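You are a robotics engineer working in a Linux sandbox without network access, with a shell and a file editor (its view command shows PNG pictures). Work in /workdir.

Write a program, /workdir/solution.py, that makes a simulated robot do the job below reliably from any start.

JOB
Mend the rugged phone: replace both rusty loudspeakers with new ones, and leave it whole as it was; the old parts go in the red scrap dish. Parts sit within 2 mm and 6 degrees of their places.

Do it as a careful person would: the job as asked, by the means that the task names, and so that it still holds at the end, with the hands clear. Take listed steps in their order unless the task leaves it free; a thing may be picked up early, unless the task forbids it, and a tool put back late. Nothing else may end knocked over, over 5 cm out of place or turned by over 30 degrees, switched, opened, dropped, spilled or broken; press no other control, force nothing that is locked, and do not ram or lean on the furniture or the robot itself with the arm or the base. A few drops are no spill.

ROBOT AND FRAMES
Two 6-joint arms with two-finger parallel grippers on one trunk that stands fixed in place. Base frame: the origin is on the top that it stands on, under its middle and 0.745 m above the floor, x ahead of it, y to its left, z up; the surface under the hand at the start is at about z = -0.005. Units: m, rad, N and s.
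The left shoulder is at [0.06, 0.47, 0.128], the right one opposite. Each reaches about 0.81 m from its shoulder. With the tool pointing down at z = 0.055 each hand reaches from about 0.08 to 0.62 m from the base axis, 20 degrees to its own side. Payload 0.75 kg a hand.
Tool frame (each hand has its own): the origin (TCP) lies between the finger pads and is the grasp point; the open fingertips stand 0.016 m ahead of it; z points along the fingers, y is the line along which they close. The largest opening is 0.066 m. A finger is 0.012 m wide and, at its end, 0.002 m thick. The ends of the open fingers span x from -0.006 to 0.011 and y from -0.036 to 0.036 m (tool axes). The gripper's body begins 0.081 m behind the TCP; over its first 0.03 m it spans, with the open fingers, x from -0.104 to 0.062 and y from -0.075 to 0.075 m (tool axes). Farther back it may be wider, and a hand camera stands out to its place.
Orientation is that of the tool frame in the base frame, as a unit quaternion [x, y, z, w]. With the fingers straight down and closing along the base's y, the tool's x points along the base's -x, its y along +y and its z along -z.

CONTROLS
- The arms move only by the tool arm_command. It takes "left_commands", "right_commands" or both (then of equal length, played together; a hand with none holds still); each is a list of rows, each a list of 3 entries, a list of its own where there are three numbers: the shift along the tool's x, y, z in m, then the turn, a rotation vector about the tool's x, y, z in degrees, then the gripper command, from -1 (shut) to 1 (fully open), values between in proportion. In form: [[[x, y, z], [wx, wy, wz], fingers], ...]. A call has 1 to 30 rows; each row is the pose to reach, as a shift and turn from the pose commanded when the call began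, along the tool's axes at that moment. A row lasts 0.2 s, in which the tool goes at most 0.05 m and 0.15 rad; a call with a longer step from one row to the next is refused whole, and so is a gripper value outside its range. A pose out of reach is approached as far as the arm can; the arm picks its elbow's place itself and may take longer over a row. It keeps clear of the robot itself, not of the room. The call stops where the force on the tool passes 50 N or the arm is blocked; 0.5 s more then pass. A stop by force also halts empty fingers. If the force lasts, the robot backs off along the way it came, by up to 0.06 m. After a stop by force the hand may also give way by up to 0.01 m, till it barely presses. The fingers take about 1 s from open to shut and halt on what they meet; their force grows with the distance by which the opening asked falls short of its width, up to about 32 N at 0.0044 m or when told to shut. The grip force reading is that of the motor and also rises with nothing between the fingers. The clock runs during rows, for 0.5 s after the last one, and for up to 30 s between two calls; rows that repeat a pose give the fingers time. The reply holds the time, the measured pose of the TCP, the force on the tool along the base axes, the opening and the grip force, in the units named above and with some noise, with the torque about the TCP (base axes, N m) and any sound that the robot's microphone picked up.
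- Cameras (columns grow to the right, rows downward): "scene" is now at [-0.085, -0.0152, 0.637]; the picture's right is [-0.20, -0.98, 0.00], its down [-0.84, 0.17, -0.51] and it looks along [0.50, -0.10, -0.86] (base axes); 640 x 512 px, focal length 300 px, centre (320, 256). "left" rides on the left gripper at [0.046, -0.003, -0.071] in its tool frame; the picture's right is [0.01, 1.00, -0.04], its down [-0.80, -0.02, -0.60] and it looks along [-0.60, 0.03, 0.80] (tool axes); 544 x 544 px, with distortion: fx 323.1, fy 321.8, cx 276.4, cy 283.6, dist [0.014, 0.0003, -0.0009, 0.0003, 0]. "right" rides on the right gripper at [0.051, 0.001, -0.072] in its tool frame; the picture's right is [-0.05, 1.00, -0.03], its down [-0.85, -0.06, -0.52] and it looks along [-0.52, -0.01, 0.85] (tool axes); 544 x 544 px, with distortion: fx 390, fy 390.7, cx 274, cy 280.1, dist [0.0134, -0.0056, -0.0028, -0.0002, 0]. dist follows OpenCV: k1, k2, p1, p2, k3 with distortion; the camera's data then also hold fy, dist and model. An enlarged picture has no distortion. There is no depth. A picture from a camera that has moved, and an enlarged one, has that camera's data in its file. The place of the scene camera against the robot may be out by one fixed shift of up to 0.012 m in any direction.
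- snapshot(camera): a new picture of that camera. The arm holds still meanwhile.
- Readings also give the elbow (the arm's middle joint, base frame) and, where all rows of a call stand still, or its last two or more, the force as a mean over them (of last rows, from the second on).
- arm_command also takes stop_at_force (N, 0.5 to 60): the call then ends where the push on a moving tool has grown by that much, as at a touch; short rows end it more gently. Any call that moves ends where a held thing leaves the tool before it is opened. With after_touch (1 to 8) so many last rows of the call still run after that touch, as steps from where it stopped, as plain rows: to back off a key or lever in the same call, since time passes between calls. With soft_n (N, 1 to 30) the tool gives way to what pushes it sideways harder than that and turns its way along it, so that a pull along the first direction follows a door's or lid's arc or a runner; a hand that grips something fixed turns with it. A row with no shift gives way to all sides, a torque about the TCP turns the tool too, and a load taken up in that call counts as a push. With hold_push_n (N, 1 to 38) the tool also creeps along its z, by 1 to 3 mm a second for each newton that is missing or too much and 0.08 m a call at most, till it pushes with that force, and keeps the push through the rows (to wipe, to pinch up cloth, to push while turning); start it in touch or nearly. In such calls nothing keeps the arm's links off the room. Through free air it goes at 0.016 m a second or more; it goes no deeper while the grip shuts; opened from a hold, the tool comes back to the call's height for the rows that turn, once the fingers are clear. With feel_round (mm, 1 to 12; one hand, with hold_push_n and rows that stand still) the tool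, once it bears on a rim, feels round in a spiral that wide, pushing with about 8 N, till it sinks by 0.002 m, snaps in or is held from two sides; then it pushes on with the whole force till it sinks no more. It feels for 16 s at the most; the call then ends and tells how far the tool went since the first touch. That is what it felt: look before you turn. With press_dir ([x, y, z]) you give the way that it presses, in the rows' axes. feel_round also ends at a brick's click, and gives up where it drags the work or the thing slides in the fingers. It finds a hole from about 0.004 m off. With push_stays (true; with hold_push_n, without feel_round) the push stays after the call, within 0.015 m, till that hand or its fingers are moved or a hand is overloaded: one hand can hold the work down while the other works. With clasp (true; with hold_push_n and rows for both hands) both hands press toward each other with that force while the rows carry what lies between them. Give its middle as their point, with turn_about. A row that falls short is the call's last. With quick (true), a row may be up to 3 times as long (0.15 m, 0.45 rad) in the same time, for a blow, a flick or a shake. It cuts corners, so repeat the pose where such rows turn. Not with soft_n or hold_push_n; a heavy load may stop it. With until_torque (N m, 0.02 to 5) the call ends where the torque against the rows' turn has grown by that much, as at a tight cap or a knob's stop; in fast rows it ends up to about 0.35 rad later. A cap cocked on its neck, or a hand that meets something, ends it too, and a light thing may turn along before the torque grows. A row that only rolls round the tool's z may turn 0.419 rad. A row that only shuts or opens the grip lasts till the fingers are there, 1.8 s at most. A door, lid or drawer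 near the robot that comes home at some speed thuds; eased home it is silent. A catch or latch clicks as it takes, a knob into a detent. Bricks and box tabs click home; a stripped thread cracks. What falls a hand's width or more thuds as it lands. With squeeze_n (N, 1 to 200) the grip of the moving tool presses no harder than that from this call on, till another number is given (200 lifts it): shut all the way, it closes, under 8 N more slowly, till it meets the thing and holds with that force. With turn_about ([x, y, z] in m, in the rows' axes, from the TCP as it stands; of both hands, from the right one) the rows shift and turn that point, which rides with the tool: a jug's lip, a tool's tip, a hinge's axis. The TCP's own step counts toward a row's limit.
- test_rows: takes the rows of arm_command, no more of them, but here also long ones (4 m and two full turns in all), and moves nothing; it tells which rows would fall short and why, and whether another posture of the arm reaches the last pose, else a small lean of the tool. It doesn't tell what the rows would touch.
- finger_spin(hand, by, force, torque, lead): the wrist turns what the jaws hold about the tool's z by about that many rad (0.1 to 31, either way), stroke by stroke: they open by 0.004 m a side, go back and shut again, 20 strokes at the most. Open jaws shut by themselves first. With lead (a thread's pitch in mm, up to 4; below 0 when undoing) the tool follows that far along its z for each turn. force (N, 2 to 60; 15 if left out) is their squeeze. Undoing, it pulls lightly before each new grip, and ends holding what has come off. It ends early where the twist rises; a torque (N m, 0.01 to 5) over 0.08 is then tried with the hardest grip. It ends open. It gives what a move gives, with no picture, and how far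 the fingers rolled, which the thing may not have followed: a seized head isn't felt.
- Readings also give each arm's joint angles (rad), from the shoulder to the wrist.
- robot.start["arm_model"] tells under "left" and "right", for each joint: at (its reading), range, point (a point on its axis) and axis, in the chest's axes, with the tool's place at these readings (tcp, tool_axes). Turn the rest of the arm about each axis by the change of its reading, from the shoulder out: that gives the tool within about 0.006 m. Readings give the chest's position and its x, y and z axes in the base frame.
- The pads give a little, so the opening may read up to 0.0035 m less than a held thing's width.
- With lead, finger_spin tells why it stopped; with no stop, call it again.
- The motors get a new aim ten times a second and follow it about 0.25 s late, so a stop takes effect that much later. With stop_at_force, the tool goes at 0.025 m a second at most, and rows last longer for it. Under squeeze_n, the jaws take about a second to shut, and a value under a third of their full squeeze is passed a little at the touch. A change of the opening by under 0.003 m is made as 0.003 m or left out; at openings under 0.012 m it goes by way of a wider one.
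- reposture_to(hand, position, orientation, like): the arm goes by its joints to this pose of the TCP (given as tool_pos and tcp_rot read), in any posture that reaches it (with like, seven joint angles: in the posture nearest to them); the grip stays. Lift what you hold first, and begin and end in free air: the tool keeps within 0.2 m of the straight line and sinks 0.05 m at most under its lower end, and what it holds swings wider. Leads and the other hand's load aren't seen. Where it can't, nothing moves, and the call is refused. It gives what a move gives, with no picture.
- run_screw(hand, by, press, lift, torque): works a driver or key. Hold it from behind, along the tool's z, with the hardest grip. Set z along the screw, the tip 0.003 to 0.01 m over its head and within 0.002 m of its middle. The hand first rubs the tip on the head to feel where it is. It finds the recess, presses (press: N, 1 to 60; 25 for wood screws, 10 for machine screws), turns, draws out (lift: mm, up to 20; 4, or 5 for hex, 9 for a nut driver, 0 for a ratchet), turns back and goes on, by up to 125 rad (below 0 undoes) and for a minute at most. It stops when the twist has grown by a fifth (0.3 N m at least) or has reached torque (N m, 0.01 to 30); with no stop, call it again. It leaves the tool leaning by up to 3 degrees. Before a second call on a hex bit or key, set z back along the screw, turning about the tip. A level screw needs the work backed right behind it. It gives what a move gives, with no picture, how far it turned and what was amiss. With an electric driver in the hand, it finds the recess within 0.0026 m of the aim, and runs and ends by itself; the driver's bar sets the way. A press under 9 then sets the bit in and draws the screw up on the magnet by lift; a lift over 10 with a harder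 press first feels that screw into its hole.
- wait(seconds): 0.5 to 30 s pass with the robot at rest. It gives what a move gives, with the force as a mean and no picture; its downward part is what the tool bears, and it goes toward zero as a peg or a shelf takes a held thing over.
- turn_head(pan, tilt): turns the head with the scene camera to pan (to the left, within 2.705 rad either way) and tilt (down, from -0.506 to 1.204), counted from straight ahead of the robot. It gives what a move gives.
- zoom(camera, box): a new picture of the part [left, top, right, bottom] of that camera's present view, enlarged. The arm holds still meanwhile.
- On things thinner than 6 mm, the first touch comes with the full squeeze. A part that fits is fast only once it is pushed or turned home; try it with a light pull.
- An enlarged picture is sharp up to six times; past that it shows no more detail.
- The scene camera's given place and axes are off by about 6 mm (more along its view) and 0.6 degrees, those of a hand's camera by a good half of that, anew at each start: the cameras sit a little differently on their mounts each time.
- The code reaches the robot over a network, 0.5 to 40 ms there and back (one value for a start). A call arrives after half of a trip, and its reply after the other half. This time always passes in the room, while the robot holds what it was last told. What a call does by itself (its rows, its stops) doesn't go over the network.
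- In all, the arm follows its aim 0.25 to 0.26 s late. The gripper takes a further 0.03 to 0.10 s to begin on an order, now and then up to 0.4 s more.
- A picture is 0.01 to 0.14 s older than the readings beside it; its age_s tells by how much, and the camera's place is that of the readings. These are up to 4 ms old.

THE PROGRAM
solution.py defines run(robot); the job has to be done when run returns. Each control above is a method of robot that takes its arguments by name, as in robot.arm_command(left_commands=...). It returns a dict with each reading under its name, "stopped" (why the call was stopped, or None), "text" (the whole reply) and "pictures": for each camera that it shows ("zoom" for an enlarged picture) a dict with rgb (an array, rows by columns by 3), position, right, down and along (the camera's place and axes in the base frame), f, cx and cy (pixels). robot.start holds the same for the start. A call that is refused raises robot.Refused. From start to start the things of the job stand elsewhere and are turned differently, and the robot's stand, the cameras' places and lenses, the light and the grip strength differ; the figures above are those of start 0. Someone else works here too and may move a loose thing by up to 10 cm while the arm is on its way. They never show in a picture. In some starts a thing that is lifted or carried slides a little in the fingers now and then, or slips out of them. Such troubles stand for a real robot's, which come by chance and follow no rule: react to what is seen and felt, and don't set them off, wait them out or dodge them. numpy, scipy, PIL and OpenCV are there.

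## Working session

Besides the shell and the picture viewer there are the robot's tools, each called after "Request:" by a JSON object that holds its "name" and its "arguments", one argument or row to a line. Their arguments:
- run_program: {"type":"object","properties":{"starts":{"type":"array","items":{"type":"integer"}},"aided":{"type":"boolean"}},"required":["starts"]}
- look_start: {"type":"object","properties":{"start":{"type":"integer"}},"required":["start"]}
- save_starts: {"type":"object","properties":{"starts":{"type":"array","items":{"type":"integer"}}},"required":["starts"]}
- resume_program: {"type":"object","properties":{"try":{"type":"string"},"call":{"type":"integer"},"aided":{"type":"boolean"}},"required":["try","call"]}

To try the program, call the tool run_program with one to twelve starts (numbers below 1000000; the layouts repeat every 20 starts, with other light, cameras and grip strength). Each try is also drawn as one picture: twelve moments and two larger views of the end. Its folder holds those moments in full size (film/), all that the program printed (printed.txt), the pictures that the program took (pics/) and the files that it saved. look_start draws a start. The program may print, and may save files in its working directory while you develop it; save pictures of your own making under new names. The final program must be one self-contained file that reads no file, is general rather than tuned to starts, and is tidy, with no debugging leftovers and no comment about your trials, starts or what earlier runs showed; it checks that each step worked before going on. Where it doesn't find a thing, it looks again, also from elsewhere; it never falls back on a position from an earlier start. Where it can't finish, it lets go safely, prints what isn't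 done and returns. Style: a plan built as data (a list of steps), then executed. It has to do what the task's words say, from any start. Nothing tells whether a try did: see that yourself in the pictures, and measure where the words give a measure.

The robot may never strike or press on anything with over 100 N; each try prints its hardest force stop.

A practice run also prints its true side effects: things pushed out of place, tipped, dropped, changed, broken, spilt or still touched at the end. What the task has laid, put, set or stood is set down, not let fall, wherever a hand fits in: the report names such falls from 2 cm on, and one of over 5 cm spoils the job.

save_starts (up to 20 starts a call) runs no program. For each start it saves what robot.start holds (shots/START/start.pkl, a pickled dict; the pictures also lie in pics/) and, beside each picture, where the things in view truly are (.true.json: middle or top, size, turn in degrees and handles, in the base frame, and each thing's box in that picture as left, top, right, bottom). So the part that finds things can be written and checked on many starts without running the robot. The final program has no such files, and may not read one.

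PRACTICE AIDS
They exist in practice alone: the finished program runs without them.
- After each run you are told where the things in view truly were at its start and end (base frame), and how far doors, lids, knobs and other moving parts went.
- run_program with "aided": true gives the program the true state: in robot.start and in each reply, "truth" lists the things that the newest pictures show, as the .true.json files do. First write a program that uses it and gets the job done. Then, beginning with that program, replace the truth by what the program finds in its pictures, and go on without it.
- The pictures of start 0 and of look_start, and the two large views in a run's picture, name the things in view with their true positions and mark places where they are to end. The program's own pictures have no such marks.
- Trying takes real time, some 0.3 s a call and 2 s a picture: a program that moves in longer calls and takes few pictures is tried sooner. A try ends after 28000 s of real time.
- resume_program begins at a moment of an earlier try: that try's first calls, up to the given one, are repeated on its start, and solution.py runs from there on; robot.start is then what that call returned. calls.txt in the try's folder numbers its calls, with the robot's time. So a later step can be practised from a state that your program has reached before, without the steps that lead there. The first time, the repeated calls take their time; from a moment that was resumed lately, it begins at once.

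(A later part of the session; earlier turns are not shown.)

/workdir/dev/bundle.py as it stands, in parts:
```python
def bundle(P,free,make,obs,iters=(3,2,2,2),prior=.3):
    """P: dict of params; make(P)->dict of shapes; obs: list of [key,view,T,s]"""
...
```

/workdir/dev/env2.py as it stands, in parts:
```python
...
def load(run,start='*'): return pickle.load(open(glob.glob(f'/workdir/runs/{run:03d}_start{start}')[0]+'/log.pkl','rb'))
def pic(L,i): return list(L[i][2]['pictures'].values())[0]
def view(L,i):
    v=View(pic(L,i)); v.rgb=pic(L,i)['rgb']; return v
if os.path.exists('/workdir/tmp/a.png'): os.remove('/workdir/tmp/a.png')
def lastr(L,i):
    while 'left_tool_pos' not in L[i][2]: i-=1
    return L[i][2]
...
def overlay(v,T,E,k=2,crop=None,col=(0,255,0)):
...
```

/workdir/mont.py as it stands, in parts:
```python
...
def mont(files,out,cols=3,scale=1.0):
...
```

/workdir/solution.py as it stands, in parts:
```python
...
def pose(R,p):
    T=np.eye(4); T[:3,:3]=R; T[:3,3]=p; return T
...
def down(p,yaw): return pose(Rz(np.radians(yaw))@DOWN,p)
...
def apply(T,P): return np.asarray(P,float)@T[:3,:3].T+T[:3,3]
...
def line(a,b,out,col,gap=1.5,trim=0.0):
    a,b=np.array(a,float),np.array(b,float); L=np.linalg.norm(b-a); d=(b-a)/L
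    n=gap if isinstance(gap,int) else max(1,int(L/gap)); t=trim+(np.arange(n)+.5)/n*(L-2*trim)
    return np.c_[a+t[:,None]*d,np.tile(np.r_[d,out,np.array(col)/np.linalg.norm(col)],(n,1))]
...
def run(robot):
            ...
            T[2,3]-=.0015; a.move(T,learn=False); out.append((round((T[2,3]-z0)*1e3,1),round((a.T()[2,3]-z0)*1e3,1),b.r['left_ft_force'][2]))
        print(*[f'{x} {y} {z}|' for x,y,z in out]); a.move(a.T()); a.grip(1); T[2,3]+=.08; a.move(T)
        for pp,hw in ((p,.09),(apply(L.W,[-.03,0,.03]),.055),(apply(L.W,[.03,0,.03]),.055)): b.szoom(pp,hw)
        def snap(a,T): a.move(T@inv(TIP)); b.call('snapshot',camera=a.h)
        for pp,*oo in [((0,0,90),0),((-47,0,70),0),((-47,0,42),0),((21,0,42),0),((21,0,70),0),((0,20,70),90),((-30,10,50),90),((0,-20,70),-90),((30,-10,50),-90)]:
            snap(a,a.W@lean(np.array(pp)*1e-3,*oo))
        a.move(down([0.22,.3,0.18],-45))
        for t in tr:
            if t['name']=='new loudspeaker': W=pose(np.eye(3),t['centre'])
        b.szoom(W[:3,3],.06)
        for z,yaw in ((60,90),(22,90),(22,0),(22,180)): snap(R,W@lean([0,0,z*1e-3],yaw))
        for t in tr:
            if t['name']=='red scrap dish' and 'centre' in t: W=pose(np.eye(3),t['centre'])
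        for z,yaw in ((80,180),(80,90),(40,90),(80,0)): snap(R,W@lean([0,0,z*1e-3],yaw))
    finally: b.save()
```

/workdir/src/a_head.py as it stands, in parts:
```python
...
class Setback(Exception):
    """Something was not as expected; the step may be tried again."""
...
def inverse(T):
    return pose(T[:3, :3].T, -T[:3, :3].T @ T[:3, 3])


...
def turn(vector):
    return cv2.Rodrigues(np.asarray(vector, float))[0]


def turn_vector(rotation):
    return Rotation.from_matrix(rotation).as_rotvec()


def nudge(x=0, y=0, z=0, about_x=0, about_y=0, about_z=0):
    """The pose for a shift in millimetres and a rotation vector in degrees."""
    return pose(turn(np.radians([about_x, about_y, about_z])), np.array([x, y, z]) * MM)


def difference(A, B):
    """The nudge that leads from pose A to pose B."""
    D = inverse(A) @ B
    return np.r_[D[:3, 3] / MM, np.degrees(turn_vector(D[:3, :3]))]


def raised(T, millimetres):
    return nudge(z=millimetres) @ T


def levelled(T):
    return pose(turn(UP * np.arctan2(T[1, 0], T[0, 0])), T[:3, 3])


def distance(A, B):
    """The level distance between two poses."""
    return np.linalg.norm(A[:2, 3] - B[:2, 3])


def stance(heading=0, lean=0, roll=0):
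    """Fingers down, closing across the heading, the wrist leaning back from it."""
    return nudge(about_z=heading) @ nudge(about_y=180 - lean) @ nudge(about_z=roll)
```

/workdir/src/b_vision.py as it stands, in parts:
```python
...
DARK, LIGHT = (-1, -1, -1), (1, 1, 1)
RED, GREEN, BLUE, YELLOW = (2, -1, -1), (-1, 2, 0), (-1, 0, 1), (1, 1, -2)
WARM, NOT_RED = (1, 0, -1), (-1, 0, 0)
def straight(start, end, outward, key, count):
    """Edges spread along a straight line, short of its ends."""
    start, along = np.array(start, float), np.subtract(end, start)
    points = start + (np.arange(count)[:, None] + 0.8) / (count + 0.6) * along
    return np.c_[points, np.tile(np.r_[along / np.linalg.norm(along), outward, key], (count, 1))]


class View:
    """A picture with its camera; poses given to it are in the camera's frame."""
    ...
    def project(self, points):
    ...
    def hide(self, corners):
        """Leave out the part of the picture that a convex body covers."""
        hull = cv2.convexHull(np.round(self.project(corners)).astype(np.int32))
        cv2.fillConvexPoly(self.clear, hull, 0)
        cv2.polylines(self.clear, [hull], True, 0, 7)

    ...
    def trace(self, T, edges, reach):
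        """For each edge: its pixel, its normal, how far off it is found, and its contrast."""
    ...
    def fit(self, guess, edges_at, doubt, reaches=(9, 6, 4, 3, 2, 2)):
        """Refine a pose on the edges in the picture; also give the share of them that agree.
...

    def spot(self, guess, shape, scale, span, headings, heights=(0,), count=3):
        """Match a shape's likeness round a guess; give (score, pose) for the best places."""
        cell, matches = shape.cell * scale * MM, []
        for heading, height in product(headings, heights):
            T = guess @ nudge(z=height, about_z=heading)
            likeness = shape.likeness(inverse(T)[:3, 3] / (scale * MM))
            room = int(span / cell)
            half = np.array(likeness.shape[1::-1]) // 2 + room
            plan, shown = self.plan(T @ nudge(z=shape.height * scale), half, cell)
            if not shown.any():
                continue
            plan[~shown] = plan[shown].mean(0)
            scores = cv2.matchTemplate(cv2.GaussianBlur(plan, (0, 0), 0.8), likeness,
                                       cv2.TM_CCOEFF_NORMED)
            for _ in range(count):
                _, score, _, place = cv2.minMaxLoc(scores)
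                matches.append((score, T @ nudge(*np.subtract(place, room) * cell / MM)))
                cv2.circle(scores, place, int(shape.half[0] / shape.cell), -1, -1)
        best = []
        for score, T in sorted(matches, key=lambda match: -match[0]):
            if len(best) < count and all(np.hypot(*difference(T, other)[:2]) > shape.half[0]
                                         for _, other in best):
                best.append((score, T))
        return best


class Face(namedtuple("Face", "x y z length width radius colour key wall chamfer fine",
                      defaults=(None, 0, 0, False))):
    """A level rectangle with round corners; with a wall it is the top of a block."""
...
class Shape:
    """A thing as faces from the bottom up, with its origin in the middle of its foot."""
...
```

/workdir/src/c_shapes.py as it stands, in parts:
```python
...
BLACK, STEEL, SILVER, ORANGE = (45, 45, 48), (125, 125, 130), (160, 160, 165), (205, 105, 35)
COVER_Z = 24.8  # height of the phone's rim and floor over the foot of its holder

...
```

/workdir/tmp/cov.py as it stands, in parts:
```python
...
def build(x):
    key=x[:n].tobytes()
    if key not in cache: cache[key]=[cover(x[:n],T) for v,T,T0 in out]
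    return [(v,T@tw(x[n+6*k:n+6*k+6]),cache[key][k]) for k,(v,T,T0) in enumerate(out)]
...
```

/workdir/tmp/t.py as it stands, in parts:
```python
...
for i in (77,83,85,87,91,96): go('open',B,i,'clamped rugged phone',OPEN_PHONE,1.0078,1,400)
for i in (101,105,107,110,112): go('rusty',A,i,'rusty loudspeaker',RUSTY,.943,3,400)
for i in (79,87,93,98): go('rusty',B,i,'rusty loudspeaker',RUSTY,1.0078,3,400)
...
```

```bash
cd /workdir
python3 - <<'EOF'
s=open('src/c_shapes.py').read()
s=s[:s.index('COVER_Z =')]+'''SEAT_Z, JAW_X, JAW_Z = 24.5, 71, 23  # on the phone, from the middle of its holder's foot


def cover_faces(z):
    bars = [Face(-53.2 + 4 * k, 0, z + 12.1, 1.8, 32.2, 0, (150, 75, 25), NOT_RED, fine=True)
            for k in range(6)]
    return [Face(0, 0, z + 12.1, 128.1, 57.9, 7.3, ORANGE, WARM, 12.4, 1.6),
            Face(50.1, 13, z + 12.1, 17.1, 17.1, 4.3, BLACK, NOT_RED)] + bars


def speaker_faces(body, body_key, grille, grille_key, pad, pad_key, slot_key):
    slots = [Face(-3, y, 8.05, 7.6, 1, 0, BLACK, slot_key, fine=True) for y in range(-10, 11, 2)]
    pads = [Face(7.3, y, 7.9, 5.7, 7.1, 0, pad, pad_key) for y in (-6, 6)]
    return [Face(0, 0, 8.2, 20, 30, 2.1, body, body_key, 7.3, 0.7),
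            Face(-3, 0, 8, 10.2, 24.2, 0, grille, grille_key)] + pads + slots


HOLDER = [Face(0, 0, 12, 176, 84.1, 6.2, STEEL, WARM, 12.5, 1),
          Face(-70.7, 0, JAW_Z, 14, 39.4, 0, (45, 85, 165), BLUE, 11.3),
          Face(70.7, 0, JAW_Z, 14, 39.4, 0, (45, 85, 165), BLUE, 11.3),
          Face(83, 0, 26, 9, 16, 0, SILVER, None, 14)]
BODY = Face(0, 0, 24.8, 128, 58, 7.2, BLACK, DARK, 7.9, 0.8)
INSIDE = [Face(0, 0, SEAT_Z, 120, 50, 3.5, (110, 110, 112)),
          Face(46.9, 0, 25.1, 22.4, 44.6, 0, (40, 90, 55), (-2, 2, -1)),
          Face(40, 2.5, 28.7, 5.9, 30.9, 0, SILVER, LIGHT),
          Face(51, -5, 28.5, 9.9, 13.9, 0, SILVER, LIGHT),
          Face(50, 13, 31, 12, 12, 0, BLACK, None, 5),
          Face(-47, 0, 32.5, 20, 30, 0, (95, 80, 70), None, 8),
          Face(21, 0, 32.5, 20, 30, 0, (95, 80, 70), None, 8),
          Face(-13, 0, 31.85, 38, 38, 2, SILVER, None, 7.5),
          Face(-13, 15, 31.85, 38.4, 3.8, 0, (220, 175, 30), YELLOW),
          Face(-13, -3, 31.85, 29.9, 21.9, 0, (65, 65, 68), DARK)]

SHUT_PHONE = Shape(HOLDER + [BODY._replace(key=None)] + cover_faces(SEAT_Z), (176, 84, 36.6), 2.5)
OPEN_PHONE = Shape(HOLDER + [BODY] + INSIDE, (176, 84, 30), 2.0)
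COVER = Shape(cover_faces(0), (128, 57.9, 12.1), 2.5)
NEW = Shape(speaker_faces(BLACK, DARK, (190, 190, 195), LIGHT, (200, 160, 70), YELLOW, DARK),
            (20, 30, 8), 1.3)
RUSTY = Shape(speaker_faces((130, 72, 40), WARM, (140, 78, 48), None, (100, 190, 150), GREEN, NOT_RED),
              (20, 30, 8), 1.3)
DISH = Shape([Face(0, 0, 15, 96, 96, 9.5, (165, 50, 50), RED, 15)], (96, 96, 15), 2.5)


'''
open('src/c_shapes.py','w').write(s)
s=open('src/b_vision.py').read()
s=s.replace('headings, heights=(0,), count=3):','headings, count=1):').replace('''        for heading, height in product(headings, heights):
            T = guess @ nudge(z=height, about_z=heading)''','''        for heading in headings:
            T = guess @ nudge(about_z=heading)''').replace('''give (score, pose) for the best places.''','''give its poses at the best places.''').replace('''            if len(best) < count and all(np.hypot(*difference(T, other)[:2]) > shape.half[0]
                                         for _, other in best):
                best.append((score, T))
        return best''','''            if score > 0.2 and all(np.hypot(*difference(T, other)[:2]) > shape.half[0] for other in best):
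                best.append(T)
        return best[:count]''')
open('src/b_vision.py','w').write(s)
EOF
cat > src/d_things.py <<'EOF'
class Thing:
    """What is known of one thing of the job."""

    def __init__(self, name, shape):
        self.name, self.shape, self.scale = name, shape, 1.0
        self.pose = None  # as last measured, by whichever camera
        self.seen = None  # as the scene camera last saw it
        self.level = 0.0  # its foot over the mat, in millimetres

    def place(self, x=0, y=0, z=0, heading=0):
        """A place on the thing, in its own frame."""
        return nudge(*np.array([x, y, z]) * self.scale, about_z=heading)

    def measure(self, view, guess, span, headings=(-8, -4, 0, 4, 8), doubt=(10, 10, 10, 3, 3, 10)):
        """Its best pose in a view within span (mm) of a guess, and the share of agreeing edges."""
        guess = inverse(view.pose) @ guess
        starts = [guess]
        for shift in (0, -0.01, 0.01) if span else ():
            position = guess[:3, 3] * (1 + shift / np.linalg.norm(guess[:3, 3]))
            starts += view.spot(pose(guess[:3, :3], position), self.shape, self.scale, span * MM, headings)
        fits = [view.fit(start, lambda T, fine: self.shape.edges(T, self.scale, fine), doubt, reaches)
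                for start in starts for reaches in ((14, 10, 7, 5, 3, 2, 2), (5, 4, 3, 2, 2))]
        T, agreement = max(fits, key=lambda fit: fit[1])
        return view.pose @ T, agreement


EOF
cat > src/e_arm.py <<'EOF'
# ---------------------------------------------------------------------- arms

TIP = nudge(4, 0, 16)  # the middle between the fingertips, in the tool's frame
WRIST = (0, 0, -0.216)  # the wrist's centre, from the fingertips
OPEN = 0.066
SAG = np.array([0, 5, 0, 0, 0, 0]) * 1e-3  # joint errors in rad: from weight,
STICKING = np.array([4.6, 10.7, 7.6, 3.7, 2, 4]) * 1e-3  # and from friction
STIFFNESS = np.array([43, 265, 227, 78, 37, 10.4])  # N m per rad
FINGER = np.array([(5, 0, 0), (-5, 0, 0), (5, 1.5, 0), (17, 28.6, -60), (-25.5, 5.5, -60),
                   (-25.5, 40, -60)]) * MM  # its corners, from its tip


def open_finger_edges():
    y, edges = OPEN / 2 / MM, []
    for k in (-1, 1):
        edges += [straight((5.02, k * y, 0), (-5.02, k * y, 0), (0, -k, 0), DARK, 10),
                  straight((-5.02, k * y, 0), (-11.18, k * (y + 1.64), -18), (0, -k, 0), DARK, 10),
                  straight((5.02, k * (y + 1.47), 0), (8.6, k * (y + 9.59), -18), (1, 0, 0), DARK, 10)]
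    return np.vstack(edges) * np.r_[[MM] * 3, [1] * 9]


class Link:
    """Passes calls to the robot; keeps the newest readings and what was heard."""

    def __init__(self, robot):
        self.robot, self.readings, self.heard = robot, robot.start, ""

    def call(self, control, **arguments):
        try:
            reply = getattr(self.robot, control)(**arguments)
        except self.robot.Refused as refusal:
            raise Setback(f"{control} was refused: {refusal}")
        if "left_tool_pos" in reply:
            self.readings = reply
        self.heard += "".join(line for line in reply["text"].splitlines() if line.startswith("heard"))
        return reply


class Chain:
    """The kinematics of one arm, up to its fingertips."""

    def __init__(self, model, chest):
        self.used = np.linalg.norm(model["axis"], axis=1) > 0.5
        self.zero, self.limits, axes, points = (np.array(model[key], float)[self.used]
                                                for key in ("at", "range", "axis", "point"))
        self.axes, self.points = axes / np.linalg.norm(axes, axis=1)[:, None], points + chest
        self.end = pose(turn(turn_vector(np.transpose(model["tool_axes"]))),
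                        np.add(model["tcp"], chest)) @ TIP
        self.shoulder = np.r_[self.points[0, :2], self.points[1, 2]]

    def forward(self, joints):
        """The pose of the fingertips and its Jacobian."""
        T, axes, points = np.eye(4), [], []
        for axis, point, angle in zip(self.axes, self.points, joints - self.zero):
            axes.append(T[:3, :3] @ axis)
            points.append(apply(T, point))
            rotation = turn(axis * angle)
            T = T @ pose(rotation, point - rotation @ point)
        T = T @ self.end
        return T, np.hstack([np.cross(axes, T[:3, 3] - points), axes]).T

    def solve(self, goal, joints):
        for _ in range(40):
            T, jacobian = self.forward(joints)
            error = np.r_[goal[:3, 3] - T[:3, 3], turn_vector(goal[:3, :3] @ T[:3, :3].T)]
            if np.abs(error).max() < 1e-6:
                break
            step = np.linalg.solve(jacobian.T @ jacobian + 1e-6 * np.eye(6), jacobian.T @ error)
            joints = joints + step / max(1, np.abs(step).max() / 0.4)
        return joints

    def twist(self, T):
        """How far the hand is turned out of the arm's plane, in rad."""
        out = apply(T, WRIST) - self.shoulder
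        return np.angle(complex(*out[:2]) / complex(*-T[:2, 0]))

    def posture(self, T):
        """The joints for a pose, with the elbow up and the wrist not wound round."""
        out = apply(T, WRIST) - self.shoulder
        start = apply(self.end, WRIST) - self.shoulder
        swing = np.angle(complex(*out[:2]) / complex(*start[:2])) * self.axes[0, 2]
        joints = np.array([self.zero[0] + swing, 0.2, 1.6, 0, 1.3, 0])
        now, jacobian = self.forward(joints)
        joints[5] = (self.twist(now) - self.twist(T)) * np.sign(jacobian[5, 5])
        joints = self.solve(T, joints)
        if (np.abs(difference(self.forward(joints)[0], T)).max() > 1
                or (joints < self.limits[:, 0]).any() or (joints > self.limits[:, 1]).any()):
            raise Setback("a pose is out of reach")
        return joints

    def strain(self, T):
        """How awkward it is to work at a pose and just above it."""
        stretch = np.linalg.norm(apply(T, WRIST) + 0.04 * UP - self.shoulder)
        twist = abs(np.degrees(self.twist(T)))
        if not 0.2 < stretch < 0.58 or twist > 158:
            return np.inf
        return (twist / 110) ** 4 + (max(0, stretch - 0.545) / 0.02) ** 2


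class Arm:
    """One arm with its hand and camera.  Its poses are those of the fingertips, as read."""

    def __init__(self, link, side):
        self.link, self.side = link, side
        self.chain = Chain(link.readings["arm_model"][side], link.readings["chest position"])
        self.home = nudge(240, np.sign(self.chain.shoulder[1]) * 400, 110) @ stance()
        self.aim, self.bias, self.opening = self.tip(), -SAG, OPEN
        self.mount = None  # the fingertips in the camera's frame
        self.load, self.hold = None, None  # the held thing, and the fingertips in its frame
        self.mat, self.slant = 0.01, np.eye(3)  # the mat's height and tilt as this arm reads them

    def read(self, name):
        return np.array(self.link.readings[f"{self.side}_{name}"])

    def joints(self):
        """The joint angles, sharpened by the finer reading of the tool's position."""
        joints = self.read("joint angles")[self.chain.used]
        T, jacobian = self.chain.forward(joints)
        return joints + np.linalg.pinv(jacobian[:3]) @ (self.read("tool_pos") - apply(T, -TIP[:3, 3]))

    def tip(self):
        return self.chain.forward(self.joints())[0]

    def lead(self, change, least=5e-4):
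        """How far the command must lie ahead of joints that are to change this way."""
        return self.bias + STICKING * np.clip(change / least, -1, 1)

    def command(self, rows):
        reply = self.link.call("arm_command", **{f"{self.side}_commands": [
            [list(row[:3] * MM), list(row[3:]), 2 * self.opening / OPEN - 1] for row in rows]})
        self.aim = self.aim @ inverse(TIP) @ nudge(*rows[-1]) @ TIP
        if reply["stopped"]:
            self.aim = self.tip()
            raise Setback(reply["stopped"])

    def send(self, path):
        """Command the poses of a list of joint angles."""
        poses, last = [], self.aim
        for T in (self.chain.forward(joints)[0] for joints in path):
            step = difference(last, T)
            parts = 1 + int(max(np.linalg.norm(step[:3]) / 42, np.linalg.norm(step[3:]) / 7.5))
            poses += [last @ nudge(*step * (k + 1) / parts) for k in range(parts)]
            last = T
        grain = np.r_[[0.1] * 3, [np.degrees(1e-3)] * 3]
        for first in range(0, len(poses), 22):
            self.command([np.round(difference(self.aim @ inverse(TIP), T @ inverse(TIP)) / grain) * grain
                          for T in poses[first:first + 22]])

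    def learn(self, before):
        """After a free move, update the steady offset between command and reading."""
        joints = self.joints()
        ahead, moved = self.chain.solve(self.aim, joints) - joints - self.bias, joints - before
        friction = np.where(np.abs(moved) > 1.6e-3, np.sign(moved) * STICKING,
                            np.clip(ahead, -STICKING, STICKING))
        self.bias = np.clip(self.bias + 0.3 * (ahead - friction), -SAG - 0.01, -SAG + 0.01)

    def move(self, goal, step=30):
        """Take the fingertips along a straight line, step millimetres a row."""
        start, first, last = self.tip(), self.joints(), self.chain.posture(goal)
        count = 1 + int(max(np.linalg.norm(difference(start, goal)[:3]) / step,
                            np.abs(last - first).max() / 0.11))
        path, joints = [], first
        for share in np.arange(1, count + 1) / count:
            between = first + share * (last - first)
            position = start[:3, 3] + share * (goal - start)[:3, 3]
            reached = self.chain.solve(pose(self.chain.forward(between)[0][:3, :3], position), between)
            path.append(reached + self.lead(reached - joints))
            joints = reached
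        self.send(path + path[-1:])
        self.learn(first)

    def settle(self, goal, within=0.5):
        """Creep up to a pose until the readings are within so many millimetres of it."""
        for _ in range(14):
            joints = self.joints()
            T, jacobian = self.chain.forward(joints)
            shift, rotation = (goal - T)[:3, 3], turn_vector(goal[:3, :3] @ T[:3, :3].T)
            if (np.hypot(*shift[:2]) < within * MM and abs(shift[2]) < max(within, 0.6) * MM
                    and np.abs(rotation).max() < 0.012):
                return
            change = np.linalg.solve(jacobian, np.r_[shift, rotation])
            change[3:] *= np.abs(change[3:]) > 0.006
            change[:3] = np.linalg.solve(jacobian[:3, :3], shift - jacobian[:3, 3:] @ change[3:])
            change[:3] *= np.abs(change[:3]) * np.linalg.norm(jacobian[:3, :3], axis=0) > 2.2e-4
            self.send([joints + 0.8 * change + self.lead(change, 1e-5)])
            self.learn(joints)

    def lower(self, depth, step=2.0):
        """Go down in small steps until the hand or its load bears on something."""
        start, joints = self.tip(), self.joints()
        heights = [start[2, 3]]
        for drop in np.arange(step, depth, step):
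            goal = self.chain.solve(raised(start, -drop), joints)
            self.send([goal + self.lead(goal - joints)])
            joints, force = goal, self.read("ft_force")[2]
            heights.append(self.tip()[2, 3])
            stalled = len(heights) > 3 and heights[-3] - heights[-1] < step * MM
            if force > 16 or (stalled and force > 6):
                return
        raise Setback("nothing was felt under the hand")

    def strained(self, joints, force):
        """The command that makes the hand, held at these joints, exert a force."""
        jacobian = self.chain.forward(joints)[1]
        change = np.linalg.solve(jacobian, np.r_[force, 0, 0, 0])
        return joints + self.lead(change, 0.2) + jacobian[:3].T @ force / STIFFNESS

    def press(self, newtons, until=None):
        """Press down ever harder, up to a force or until a sound is heard."""
        joints = self.joints()
        for force in np.arange(6, newtons + 15, 4):
            if self.read("ft_force")[2] > newtons or (until and until in self.link.heard):
                break
            self.send([self.strained(joints, -force * UP)] * 2)

    def relax(self):
        self.send([self.joints() + self.bias] * 2)

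    def fingers(self, opening):
        if opening != self.opening:
            self.opening = opening
            self.command([np.zeros(6)])

    def holds(self):
        return self.load is not None and self.read("width") > 0.006

    def release(self, opening=OPEN):
        self.relax()
        self.load = None
        self.fingers(opening)

    def rise(self, millimetres, step=6):
        self.move(raised(self.tip(), millimetres), step)

    def travel(self, goal, height=70):
        """Go to a pose, crossing at least so many millimetres over the mat."""
        missing = lambda T: max(0, height + (self.mat - T[2, 3]) / MM)
        if missing(self.tip()) > 3:
            self.rise(missing(self.tip()), 15)
        self.move(raised(goal, missing(goal)))
        if missing(goal) > 3:
            self.move(goal, 15)

    def park(self):
        if distance(self.tip(), self.home) > 0.02:
            self.travel(self.home)

    def snapshot(self):
        return View(self.link.call("snapshot", camera=self.side)["pictures"][self.side])

    def calibrate(self):
        """Find the open fingertips in the hand camera's picture; tell whether that worked."""
        view, edges = self.snapshot(), open_finger_edges()
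        guess = inverse(view.pose) @ self.tip()
        fits = [view.fit(guess @ nudge(*shift), lambda T, fine: edges, (30, 30, 30, 1e-3, 1e-3, 1e-3),
                         (20, 14, 9, 5, 3, 2, 2)) for shift in product((-7, 0, 7), (-7, 0, 7), (-4, 4))]
        self.mount, agreement = max(fits, key=lambda fit: fit[1])
        return agreement > 0.85

    def look(self):
        """A view from the hand without its fingers and load; the load's seat is measured anew."""
        view, tip = self.snapshot(), self.tip()
        view.pose = tip @ inverse(self.mount)
        for side in (-1, 1):
            view.hide(apply(self.mount, (FINGER + (0, self.read("width") / 2, 0)) * (1, side, 1)))
        if self.load:
            T, agreement = self.load.measure(view, tip @ inverse(self.hold), 8, doubt=(8, 8, 8, 6, 6, 6))
            if agreement < 0.55:
                raise Setback(f"the {self.load.name} does not sit well in the hand")
            self.hold = inverse(T) @ tip
            view.hide(apply(inverse(view.pose) @ T, self.load.shape.block * self.load.scale * MM))
        return view

    def locate(self, thing, span=10, view=None, **options):
        """Measure a thing with the hand camera, in this arm's readings."""
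        T, agreement = thing.measure(view or self.look(), thing.pose, span, **options)
        if agreement < 0.6:
            raise Setback(f"the {thing.name} is not where it was")
        thing.pose, self.mat = T, T[2, 3] - thing.level * MM
        if T[2, 2] > 0.99:
            self.slant = T[:3, :3] @ levelled(T)[:3, :3].T

    def upright(self, T):
        """A level pose as this arm would read it."""
        return pose(self.slant @ levelled(T)[:3, :3], T[:3, 3])

    def hover(self, thing, hold, above=45, height=70):
        """Come over a place on a thing and measure the thing from there."""
        thing.pose = self.upright(thing.pose)
        thing.pose[2, 3] = self.mat + thing.level * MM
        self.travel(raised(thing.pose @ hold, above), height)
        self.locate(thing, 35, headings=range(-16, 17, 4))

    def align(self, thing, hold, within):
        """Bring the fingertips to a pose on a thing, by eye."""
        self.move(thing.pose @ hold, 8)
        for _ in range(4):
            self.settle(thing.pose @ hold, 0.7 * within)
            self.locate(thing)
            error = np.abs(difference(thing.pose @ hold, self.tip()))
            if error[:3].max() < within and error[3:].max() < 3:
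                return
        raise Setback(f"the hand does not come to rest at the {thing.name}")

    def grasp(self, thing, hold):
        """Close the fingers on a thing at a pose in its frame."""
        width = 2 * thing.shape.half[1] * thing.scale * MM
        self.fingers(OPEN)
        self.hover(thing, hold)
        self.fingers(min(OPEN, width + 0.016))
        self.align(thing, raised(hold, 13), min(4, (self.opening - width) / MM / 4))
        self.align(thing, hold, 1)
        self.hold = inverse(thing.pose) @ self.tip()
        self.fingers(0)
        if not 0.9 < self.read("width") / width < 1.06:
            self.fingers(OPEN)
            raise Setback(f"the fingers missed the {thing.name}")
        self.load = thing


EOF
cat > src/f_scene.py <<'EOF'
# -------------------------------------------------------------- scene camera

class Scene:
    """Finds things and free room on the bench, with the arms out of the way."""

    MIDDLE = nudge(280, 70)

    def __init__(self, link):
        self.link, self.overview = link, None
        link.call("turn_head", pan=0.05, tilt=1.1)

    def refresh(self):
        self.overview = View(self.link.call("snapshot", camera="scene")["pictures"]["scene"])

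    def close_up(self, T, radius):
        """An enlarged view of so many millimetres round a pose."""
        point = apply(inverse(self.overview.pose), T[:3, 3])
        size = np.array(self.overview.clear.shape[::-1])
        half = np.minimum(radius * MM * self.overview.focal[0] / point[2] * size / size[1], size / 2)
        middle = np.clip(self.overview.project(point), half, size - half)
        box = np.r_[middle - half, middle + half].tolist()
        return View(self.link.call("zoom", camera="scene", box=box)["pictures"]["zoom"])

    def candidates(self, thing):
        """Likely poses of a thing: where it was, then from ever closer views of the bench."""
        if thing.pose is not None:
            yield levelled(thing.pose)
        tiles = [(nudge(x, y), 130) for y, x in product((-110, 110, -330, 330), (170, 390))]
        for middle, radius in tiles if thing.shape.half[0] < 20 else [(self.MIDDLE, 450)]:
            view = self.close_up(middle, radius)
            for T in view.spot(inverse(view.pose) @ middle, thing.shape, thing.scale, radius * MM,
                               range(0, 360, 10), 4):
                if thing.measure(view, view.pose @ T, 8)[1] > 0.4:
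                    yield view.pose @ T

    def confirm(self, thing, guess, others=()):
        """Measure a thing near a guess in a close-up, leaving out the places of others."""
        view = self.close_up(guess, thing.shape.half[0] * 0.7 + 40)
        for other in others:
            view.hide(apply(inverse(view.pose) @ other.seen, other.shape.block * 0.8 * MM))
        return thing.measure(view, guess, 35, range(-30, 31, 6), (10, 10, 20, 1, 1, 10))

    def ground(self, T, level):
        """Slide a pose along the line of sight to a height; also give the ratio of distances."""
        eye = self.overview.pose[:3, 3]
        ratio = (level * MM - eye[2]) / (T[2, 3] - eye[2])
        return levelled(pose(T[:3, :3], eye + ratio * (T[:3, 3] - eye))), ratio

    def room(self, things):
        """A function that tells for points how many millimetres of plain top lie round them."""
        cell, half = 2.5, np.array([110, 200])
        plan, shown = self.overview.plan(inverse(self.overview.pose) @ self.MIDDLE, half, cell * MM)
        shade = np.log(cv2.GaussianBlur(plan, (0, 0), 1) + 20)
        steps = np.linalg.norm(np.gradient(shade, axis=(0, 1)), axis=(0, 3))
        plain = (shown & (steps < 0.05) & (plan.max(2) > 0.5 * np.median(plan))).astype(np.uint8)
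        cells = lambda points: np.round(apply(inverse(self.MIDDLE), points)[..., :2] / MM / cell
                                        + half).astype(np.int32)
        for thing in things:
            corners = apply(thing.seen, thing.shape.block * thing.scale * MM)
            cv2.fillConvexPoly(plain, cv2.convexHull(cells(corners)), 0)
        plain[[0, -1]] = plain[:, [0, -1]] = 0
        clearance = cv2.distanceTransform(plain, cv2.DIST_L2, 5).T * cell
        return lambda points: clearance[tuple(np.clip(cells(points), 0, 2 * half).T)]


EOF
cat > src/g_job.py <<'EOF'
# ------------------------------------------------------------------- the job

class Job:
    """The steps of the repair.  Each looks first, and returns True once its aim is met."""

    def __init__(self, robot):
        self.link = Link(robot)
        self.arms = [Arm(self.link, side) for side in ("left", "right")]
        self.scene = None
        self.phone, self.cover = Thing("phone", SHUT_PHONE), Thing("cover", COVER)
        self.dish = Thing("scrap dish", DISH)
        self.rusty = [Thing("rusty loudspeaker", RUSTY) for _ in range(2)]
        self.new = [Thing("new loudspeaker", NEW) for _ in range(2)]
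        self.parts = [self.phone, self.cover, *self.rusty, *self.new]
        self.sized = False
        self.pressed = set()

    # Finding things

    def resize(self, scale):
        for part in self.parts:
            part.scale = scale

    def holder_of(self, thing):
        return next((arm for arm in self.arms if arm.load is thing), None)

    def survey(self, *things):
        """Clear the view and find those of the things that are not in a hand."""
        for arm in self.arms:
            arm.park()
        self.scene.refresh()
        for thing in things:
            if not self.holder_of(thing):
                self.find(thing)

    def find(self, thing):
        twins = [other for other in self.parts
                 if other.shape is thing.shape and other is not thing and other.seen is not None]
        for guess in self.scene.candidates(thing):
            T, agreement = self.scene.confirm(thing, guess, twins)
            if agreement > 0.65 and abs(T[2, 3]) < 0.09:
                self.note(thing, T)
                return
        raise Setback(f"the {thing.name} is nowhere to be seen")

    def note(self, thing, T):
        """Keep a pose from the scene camera, at the height of what the thing lies on."""
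        if thing in (self.phone, self.dish):
            thing.seen, ratio = self.scene.ground(T, 0)
            if thing is self.dish:
                thing.scale *= ratio
            elif not self.sized:
                self.resize(thing.scale * ratio)
        else:
            for half, level in ((COVER.half, SEAT_Z), (OPEN_PHONE.half, 12), (np.inf, 2)):
                thing.level = level * thing.scale
                thing.seen = self.scene.ground(T, thing.level)[0]
                if (np.abs(difference(self.phone.seen, thing.seen)[:2]) < half * thing.scale).all():
                    break
        thing.pose = thing.seen.copy()

    def room(self, moving):
        return self.scene.room([thing for thing in self.parts + [self.dish]
                                if thing.seen is not None and thing is not moving])

    def relay_places(self, thing):
        """Free poses, at one spot that both arms reach."""
        room = self.room(thing)

        def cost(T):
            reach = max(np.linalg.norm((T[:3, 3] - arm.chain.shoulder)[:2]) for arm in self.arms)
            return (max(0, 48 - room(T[:3, 3])) + max(0, reach - 0.53) * 400
                    + max(0, 0.19 - np.hypot(*T[:2, 3])) * 400 + distance(T, self.phone.seen) * 30)

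        spot = min((nudge(x, y) for x, y in product(range(150, 360, 5), range(-90, 91, 5))), key=cost)
        return [spot @ nudge(about_z=heading) for heading in range(0, 360, 20)]

    def cover_place(self, arm):
        """A free pose for the held cover, on the arm's own side of the bench."""
        room, side = self.room(self.cover), np.sign(arm.chain.shoulder[1])
        spine = np.outer(np.linspace(-42, 42, 7), (MM, 0, 0)) * self.cover.scale

        def cost(T):
            return (max(0, 58 - room(apply(T, spine)).min()) + 3 * arm.chain.strain(T @ arm.hold)
                    + distance(T, self.phone.seen) * 30)

        places = (nudge(x, side * y, about_z=heading) for x, y, heading
                  in product(range(180, 331, 15), range(170, 441, 15), range(0, 360, 20)))
        return min((T for T in places if room(T[:3, 3]) > 30), key=cost)

    # Carrying

    def grips(self, thing, start, goals, arms):
        """(strain, arm, hold, goal) for the easiest way to take a thing from a pose to a goal."""
        ways = []
        for arm in arms:
            holds = [thing.place(heading=heading) @ thing.place(*GRIPS[thing.shape]) @ stance(lean=lean)
                     for heading, lean in product((0, 180), (0, 8, 16, 24, 32))]
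            for hold in [arm.hold] if start is None else holds:
                effort = 10 * (1 + hold[2, 2]) + (0 if start is None else arm.chain.strain(start @ hold))
                ways += [(effort + arm.chain.strain(goal @ hold), arm, hold, k)
                         for k, goal in enumerate(goals)]
        return min(ways, key=lambda way: way[0])

    def fetch(self, thing, target, places):
        """Get a thing into a hand that can take it to one of these places on the target.

        Gives that arm and place; or None, if the thing was only laid down on the way.
        """
        goals, carrier = [target.seen @ place for place in places], self.holder_of(thing)
        start, arms = (None, [carrier]) if carrier else (thing.seen, self.arms)
        strain, arm, hold, index = self.grips(thing, start, goals, arms)
        stop = None
        for relay in self.relay_places(thing):
            first = self.grips(thing, start, [relay], arms)
            total = 2.5 + first[0] + self.grips(thing, relay, goals, self.arms)[0]
            if total < strain:
                strain, arm, hold, stop = total, first[1], first[2], relay
        if strain == np.inf:
            raise Setback(f"the {thing.name} or its place is out of reach")
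        if not carrier:
            self.pick_up(arm, thing, hold)
        if stop is None:
            return arm, places[index]
        self.lay_down(arm, stop)
        return None

    def pick_up(self, arm, thing, hold):
        arm.grasp(thing, hold)
        self.pressed.discard(thing)
        arm.rise(12, 3)
        thing.seen = None
        if not arm.holds():
            raise Setback(f"the {thing.name} slipped out of the fingers")
        arm.look()

    def crossing(self, arm, goal):
        """How high the fingertips must be to carry their load to a pose."""
        way = np.linspace(arm.tip()[:3, 3], goal[:3, 3], 30)
        gaps = np.abs(apply(inverse(self.phone.seen), way)[:, :2]) / MM - OPEN_PHONE.half
        over_phone = gaps.max(1).min() < 30 + 2 * arm.load.shape.half[0]
        return (52 if over_phone else 34) + (12 if arm.load is self.cover else 0)

    def lay_down(self, arm, place):
        """Carry the load to a free place on the bench and set it down."""
        place = arm.upright(place)
        place[2, 3] = arm.mat
        goal = raised(place @ arm.hold, 14)
        arm.travel(goal, self.crossing(arm, goal))
        self.set_down(arm)

    def set_down(self, arm):
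        thing = arm.load
        arm.lower(45)
        thing.pose = arm.tip() @ inverse(arm.hold)
        arm.release(min(OPEN, arm.read("width") + 0.012))
        arm.rise(20)

    # Steps

    def get_ready(self):
        """Look at the bench, and find each hand's fingertips in its camera."""
        self.scene = Scene(self.link)
        for arm in self.arms:
            arm.fingers(OPEN)
            for heading in (0, -30, 30):
                arm.travel(arm.home @ nudge(about_z=heading))
                if arm.calibrate():
                    break
            else:
                raise Setback(f"the {arm.side} fingers are not clear in their camera")
        self.survey(self.phone, self.dish, *self.new)
        return True

    def open_phone(self):
        """Pull the cover off and lay it aside."""
        phone = self.phone
        self.survey(phone)
        if phone.shape is OPEN_PHONE:
            self.find(self.cover)
            return True
        holds = [phone.place(heading=heading) @ phone.place(15, 0, 29.5) @ stance(lean=30)
                 for heading in (0, 180)]
        arm, hold = min(product(self.arms, holds), key=lambda way: way[0].chain.strain(phone.seen @ way[1])
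                        + distance(way[0].home, phone.seen))
        self.link.heard = ""
        self.cover.pose, self.cover.level = phone.seen @ phone.place(z=SEAT_Z), SEAT_Z
        arm.grasp(self.cover, inverse(phone.place(z=SEAT_Z)) @ hold)
        self.resize((arm.read("width") + PAD_GIVE) / (2 * COVER.half[1] * MM))
        self.sized = True
        if not self.pull(arm, 5):
            helper = self.arms[arm is self.arms[0]]
            self.pin(helper, 180 if hold[0, 3] > 0 else 0)
            freed = self.pull(arm, 32)
            self.unpin(helper)
            if not freed:
                arm.release()
                raise Setback("the cover does not come off")
        phone.shape = OPEN_PHONE
        arm.rise(20, 4)
        arm.look()
        self.lay_down(arm, self.cover_place(arm))
        return False

    def pull(self, arm, newtons):
        """Pull upward ever harder until the cover is heard to come free."""
        joints, height = arm.joints(), arm.tip()[2, 3]
        for force in np.arange(1, newtons + 1, 2):
            if "pop" in self.link.heard or arm.tip()[2, 3] > height + 0.006:
                break
            arm.send([arm.strained(joints, force * UP)] * 2)
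        if "pop" not in self.link.heard:
            arm.send([joints + arm.bias] * 2)
        return "pop" in self.link.heard

    def pin(self, arm, heading):
        """Hold the phone down by a jaw of its holder, leaning away from the other hand."""
        phone = self.phone
        hold = phone.place(heading=heading) @ phone.place(-JAW_X, 0, JAW_Z + 8) @ stance(0, 30, -45)
        arm.hover(phone, hold @ nudge(z=-30) @ nudge(20, 20), 25)
        arm.align(phone, hold, 2)
        arm.fingers(0)
        arm.lower(16)
        arm.press(26)

    def unpin(self, arm):
        arm.relax()
        arm.rise(6)
        arm.move(arm.tip() @ nudge(20, 20, -70))
        arm.park()

    def in_dish(self, speaker):
        return np.abs(difference(self.dish.seen, speaker.seen)[:2]).max() < 33 * self.dish.scale

    def scrap(self, index):
        """Take a rusty loudspeaker from its seat to the dish."""
        speaker, dish = self.rusty[index], self.dish
        if speaker.pose is None:
            speaker.pose = self.phone.seen @ self.phone.place(*SEATS[index])
        self.survey(self.phone, dish, *self.rusty[:index + 1])
        if not self.holder_of(speaker) and self.in_dish(speaker):
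            return True
        places = [dish.place(heading=heading) @ dish.place(x, 0, 3)
                  for heading, x in product(range(0, 360, 90), (-17, 17))]
        if index:
            gaps = [distance(dish.seen @ place, self.rusty[0].seen) for place in places]
            places = [place for place, gap in zip(places, gaps) if gap > max(gaps) - MM]
        fetched = self.fetch(speaker, dish, places)
        if fetched:
            arm, place = fetched
            mat = arm.mat
            arm.hover(dish, place @ arm.hold, 32, self.crossing(arm, dish.seen))
            goal = dish.pose @ place
            goal[2, 3] = mat + 0.016
            arm.move(goal @ arm.hold, 8)
            self.set_down(arm)
        return False

    def seat_error(self, thing, seat):
        return np.abs(difference(self.phone.pose @ seat, thing.pose))

    def fit_speaker(self, index):
        """Put a new loudspeaker in a seat, its contacts toward the battery, and press it home."""
        speaker, phone = self.new[index], self.phone
        self.survey(phone, *self.new[:index + 1])
        seat = phone.place(*SEATS[index])
        if speaker in self.pressed and (self.seat_error(speaker, seat)[[0, 1, 5]] < (2, 2, 5)).all():
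            return True
        fetched = self.fetch(speaker, phone, [seat])
        if fetched:
            arm = fetched[0]
            arm.hover(phone, seat @ arm.hold, 24, 52)
            self.insert(arm, seat, 4.5)
            self.press_home(arm, speaker, seat, 18)
        return False

    def insert(self, arm, seat, above):
        """Lower the load into its seat from just over it, until it is seen to be down."""
        phone, thing = self.phone, arm.load
        over = lambda height: phone.pose @ raised(seat, height) @ arm.hold
        arm.move(over(above + 7), 6)
        arm.locate(phone)
        for _ in range(6):
            arm.move(over(above), 3)
            for _ in range(4):
                arm.settle(over(above), 0.35)
                arm.locate(phone)
                if np.abs(difference(over(above), arm.tip())[:2]).max() < 0.45:
                    break
            arm.lower(above + 14, 1.5)
            arm.locate(phone)
            thing.pose = arm.tip() @ inverse(arm.hold)
            if (self.seat_error(thing, seat) < (1.5, 1.5, 1.3, 3, 4, 4)).all():
                arm.release(min(OPEN, arm.read("width") + 0.010))
                return
            arm.relax()
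            arm.rise(3)
        raise Setback(f"the {thing.name} does not go into its seat")

    def press_home(self, arm, thing, seat, newtons):
        """Press on a seated thing with the shut fingers, and see that it sits right."""
        phone, top = self.phone, thing.place(z=thing.shape.height + 5) @ pose(arm.hold[:3, :3])
        arm.rise(14)
        arm.fingers(OPEN)
        arm.align(phone, seat @ top, 2)
        arm.fingers(0)
        arm.lower(16)
        arm.press(newtons)
        arm.relax()
        arm.rise(12)
        arm.fingers(OPEN)
        view = arm.look()
        arm.locate(phone, view=view)
        thing.pose, thing.level = phone.pose @ seat, seat[2, 3] / MM
        arm.locate(thing, view=view)
        if (self.seat_error(thing, seat) > (1.3, 1.3, 1, 3, 3, 4)).any():
            raise Setback(f"the {thing.name} does not sit right")
        self.pressed.add(thing)

    def close_phone(self):
        """Put the cover back and press it home."""
        phone, cover = self.phone, self.cover
        self.survey(phone, cover)
        seat = phone.place(z=SEAT_Z)
        if cover in self.pressed:
            return True
        fetched = self.fetch(cover, phone, [seat])
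        if fetched:
            arm = fetched[0]
            arm.hover(phone, seat @ arm.hold, 28, 62)
            self.insert(arm, seat, 5)
            phone.shape = SHUT_PHONE
            self.press_home(arm, cover, seat, 36)
        return False

    def recover(self):
        """After a setback, take the strain off the arms and lift the hands clear."""
        for arm in self.arms:
            if distance(arm.tip(), arm.home) > 0.02:
                arm.relax()
                if arm.load and not arm.holds():
                    arm.load.pose, arm.load = arm.tip() @ inverse(arm.hold), None
                arm.rise(10)


SEATS = ((-47, 0, SEAT_Z, 0), (21, 0, SEAT_Z, 180))
GRIPS = {RUSTY: (0, 0, 3.8), NEW: (0, 0, 3.6), COVER: (-35, 0, 4)}
PAD_GIVE = 0.001
TRIES = 7


def run(robot):
    job = Job(robot)
    plan = [
        ("find the phone, the dish and the new loudspeakers", job.get_ready),
        ("take the cover off", job.open_phone),
        ("put the first rusty loudspeaker in the dish", job.scrap, 0),
        ("put the second rusty loudspeaker in the dish", job.scrap, 1),
        ("fit the first new loudspeaker", job.fit_speaker, 0),
        ("fit the second new loudspeaker", job.fit_speaker, 1),
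        ("put the cover back", job.close_phone),
    ]
    for number, (aim, step, *arguments) in enumerate(plan):
        for _ in range(TRIES):
            try:
                if step(*arguments):
                    break
            except Setback as setback:
                print(f"Trying again to {aim}: {setback}.")
                job.recover()
        else:
            print("Not done: " + "; ".join(entry[0] for entry in plan[number:]) + ".")
            return
    print("The phone is mended.")
EOF
cat > dev/tail.py <<'EOF'


# ---- dev logging
import pickle, traceback, time as _time
np.set_printoptions(precision=1,suppress=True,linewidth=250)
_LOG=[]; _TR=[]; _state={'setbacks':0}
def _tr(*a): _TR.append(f'{len(_LOG)-1} '+' '.join(str(x) for x in a))
def _slim(r):
    d={k:v for k,v in r.items() if k!='pictures'}
    d['pictures']={c:{**{k:v for k,v in p.items() if k!='rgb'},'jpg':cv2.imencode('.jpg',np.ascontiguousarray(p['rgb'][...,::-1]),[1,96,cv2.IMWRITE_JPEG_SAMPLING_FACTOR,0x111111])[1]} for c,p in r['pictures'].items()}
    return d
_call=Link.call
def _c(self,control,**kw):
    r=_call(self,control,**kw); _LOG.append((control,kw,_slim(r)))
    ex=[l for l in r['text'].split('\n') if l.startswith('heard') or 'short' in l]
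    if ex or r['stopped']: _tr('!!',ex,r['stopped'] or '')
    return r
Link.call=_c
_vi=View.__init__
def _v(self,p): _vi(self,p); self.idx=len(_LOG)-1
View.__init__=_v
_MEAS=[]; _m=Thing.measure
def _mm(self,view,guess,span,*a,**kw):
    T,q=_m(self,view,guess,span,*a,**kw); sh=[k for k,v in globals().items() if v is self.shape][0]
    _MEAS.append(dict(idx=view.idx,shape=sh,scale=self.scale,cam=view.pose.copy(),guess=guess.copy(),T=T.copy(),q=q,span=span,a=a,kw=kw,clear=np.packbits(view.clear)))
    _tr('    m%d'%(len(_MEAS)-1),_LOG[view.idx][1].get('camera'),sh,round(q,2),difference(guess,T)); return T,q
Thing.measure=_mm
def _wrap(cls,name,post=None,pre=False):
    f=getattr(cls,name)
    def g(self,*a,**kw):
        n=len(_LOG)
        if pre: _tr('==' if pre==2 else '-',name,*[getattr(x,'side',None) or getattr(x,'name',None) or (x if np.isscalar(x) else '') for x in a])
        r=f(self,*a,**kw)
        if post: _tr('  ',name,post(self,n,r,*a))
        return r
    setattr(cls,name,g)
def _zf(s,n,r,*a): return ' '.join(f"{l[2][s.side+'_tool_pos'][2]*1e3:.1f}/{l[2][s.side+'_ft_force'][2]:.0f}" for l in _LOG[n:])
for n_ in 'get_ready open_phone scrap fit_speaker close_phone'.split(): _wrap(Job,n_,pre=2)
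for n_ in 'pick_up lay_down insert press_home pin'.split(): _wrap(Job,n_,pre=1)
_wrap(Arm,'lower',_zf); _wrap(Arm,'press',_zf); _wrap(Job,'pull',lambda s,n,r,a,f:f'{r} '+_zf(a,n,r))
_wrap(Arm,'settle',lambda s,n,r,g,*a:f'{len(_LOG)-n} {difference(g,s.tip())} bias {s.bias*1e3}')
_wrap(Arm,'grasp',lambda s,n,r,t,h:f"w {s.read('width')} of {2*t.shape.half[1]*t.scale:.1f} hold {difference(h,s.hold)} lean {np.degrees(np.arccos(-h[2,2])):.0f} q {s.joints()}")
_wrap(Arm,'calibrate',lambda s,n,r:f'{r} {s.mount[:3,3]*1e3}')
_wrap(Job,'resize',lambda s,n,r,k:round(float(k),4))
_wrap(Job,'seat_error',lambda s,n,r,t,seat:difference(s.phone.pose@seat,t.pose))
class _Abort(BaseException): pass
_si=Setback.__init__
def _s(self,*a):
    _si(self,*a); _tr('SETBACK',*a); _state['setbacks']+=1
    if _state['setbacks']>MAX_SETBACKS: traceback.print_stack(limit=5); raise _Abort()
Setback.__init__=_s
_run=run
def run(robot):
    _LOG.append(('start',{},_slim(robot.start)))
    try: _run(robot)
    except _Abort: print('aborted',_TR[-1])
    finally:
        pickle.dump(_LOG,open('log.pkl','wb')); pickle.dump(_MEAS,open('meas.pkl','wb')); open('trace.txt','w').write('\n'.join(_TR)+'\n')
EOF
cat > build.sh <<'EOF'
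#!/bin/bash
cd /workdir; cat src/[a-y]_*.py > solution.py
if [ "$1" = dev ]; then cat dev/tail.py >> solution.py; echo "MAX_SETBACKS=${2:-99}" >> solution.py; fi
python3 lint.py solution.py
EOF
chmod +x build.sh; ./build.sh dev 1
python3 - <<'EOF'
s=open('/workdir/dev/env2.py').read()
s=s.replace("def pic(L,i): return list(L[i][2]['pictures'].values())[0]","""def pic(L,i):
    p=list(L[i][2]['pictures'].values())[0]
    return p if 'rgb' in p else {**p,'rgb':cv2.imdecode(p['jpg'],1)[...,::-1].copy()}
def meas(run,start='*'): return pickle.load(open(glob.glob(f'/workdir/runs/{run:03d}_start{start}')[0]+'/meas.pkl','rb'))
def mview(L,m):
    v=view(L,m['idx']); v.pose=m['cam']; v.clear=np.unpackbits(m['clear']).reshape(v.clear.shape); t=Thing('x',globals()[m['shape']]); t.scale=m['scale']; return v,t""")
open('/workdir/dev/env2.py','w').write(s)
EOF
cat > mv.py <<'EOF'
# mv.py RUN START cols scale m-indices (or pN for plain log picture): overlay of logged measurements
exec(open('/workdir/dev/env2.py').read())
run,st=int(sys.argv[1]),sys.argv[2]; L=load(run,st); M=meas(run,st); ims=[]
for a in sys.argv[5:]:
    if a[0]=='p': im=pic(L,int(a[1:]))['rgb']
    else:
        m=M[int(a)]; v,t=mview(L,m); T=inverse(v.pose)@m['T']; small=t.shape.half[0]<20; im=overlay(v,T,t.shape.edges(T,t.scale,True),2 if small else 1,544 if small else None)
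    cv2.putText(im,a,(5,25),0,.8,(255,255,0),2); ims.append(im)
mont(ims,'/workdir/tmp/a.png',int(sys.argv[3]),float(sys.argv[4]))
EOF
python3 - <<'EOF'
exec(open('/workdir/dev/env2.py').read())
st=pickle.load(open('shots/0/start.pkl','rb'))
for h in ('left','right'):
    c=Chain(st['arm_model'][h],st['chest position']); print(c.shoulder)
    for hd in (0,90,-90,-150,150):
        T=nudge(250,0,30)@stance(hd,10)
        try: print(hd,c.posture(T),round(c.twist(T),2),round(c.strain(T),2))
        except Setback as e: print(hd,e,c.twist(T))
print(stance(0,30))
EOF
df -h /workdir | tail -1
```

```text
[0.06 0.47 0.13]
0 [ 1.25  0.58  1.35 -0.18  1.17  1.31] -1.26 0.18
90 [ 1.21  0.74  1.06 -0.06  1.51  2.79] -2.78 inf
-90 [ 1.16  0.52  1.45  0.08  1.01 -0.45] 0.41 0.0
-150 [ 1.12  0.61  1.3   0.18  1.23 -1.56] 1.51 0.38
150 [ 1.15  0.72  1.09  0.1   1.47 -2.54] 2.52 3.45
[ 0.06 -0.47  0.13]
0 [ 1.25  0.58  1.35 -0.18  1.17  1.31] 1.26 0.18
90 [ 1.16  0.52  1.46  0.08  1.01 -0.45] -0.41 0.0
-90 [ 1.21  0.74  1.06 -0.06  1.51  2.79] 2.78 inf
-150 [ 1.15  0.72  1.09  0.1   1.47 -2.54] -2.52 3.45
150 [ 1.12  0.61  1.3   0.18  1.23 -1.56] -1.51 0.38
[[-0.87  0.    0.5   0.  ]
 [ 0.    1.    0.    0.  ]
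 [-0.5   0.   -0.87  0.  ]
 [ 0.    0.    0.    1.  ]]
/dev/vda        252G  2.2G   80G   3% /
```

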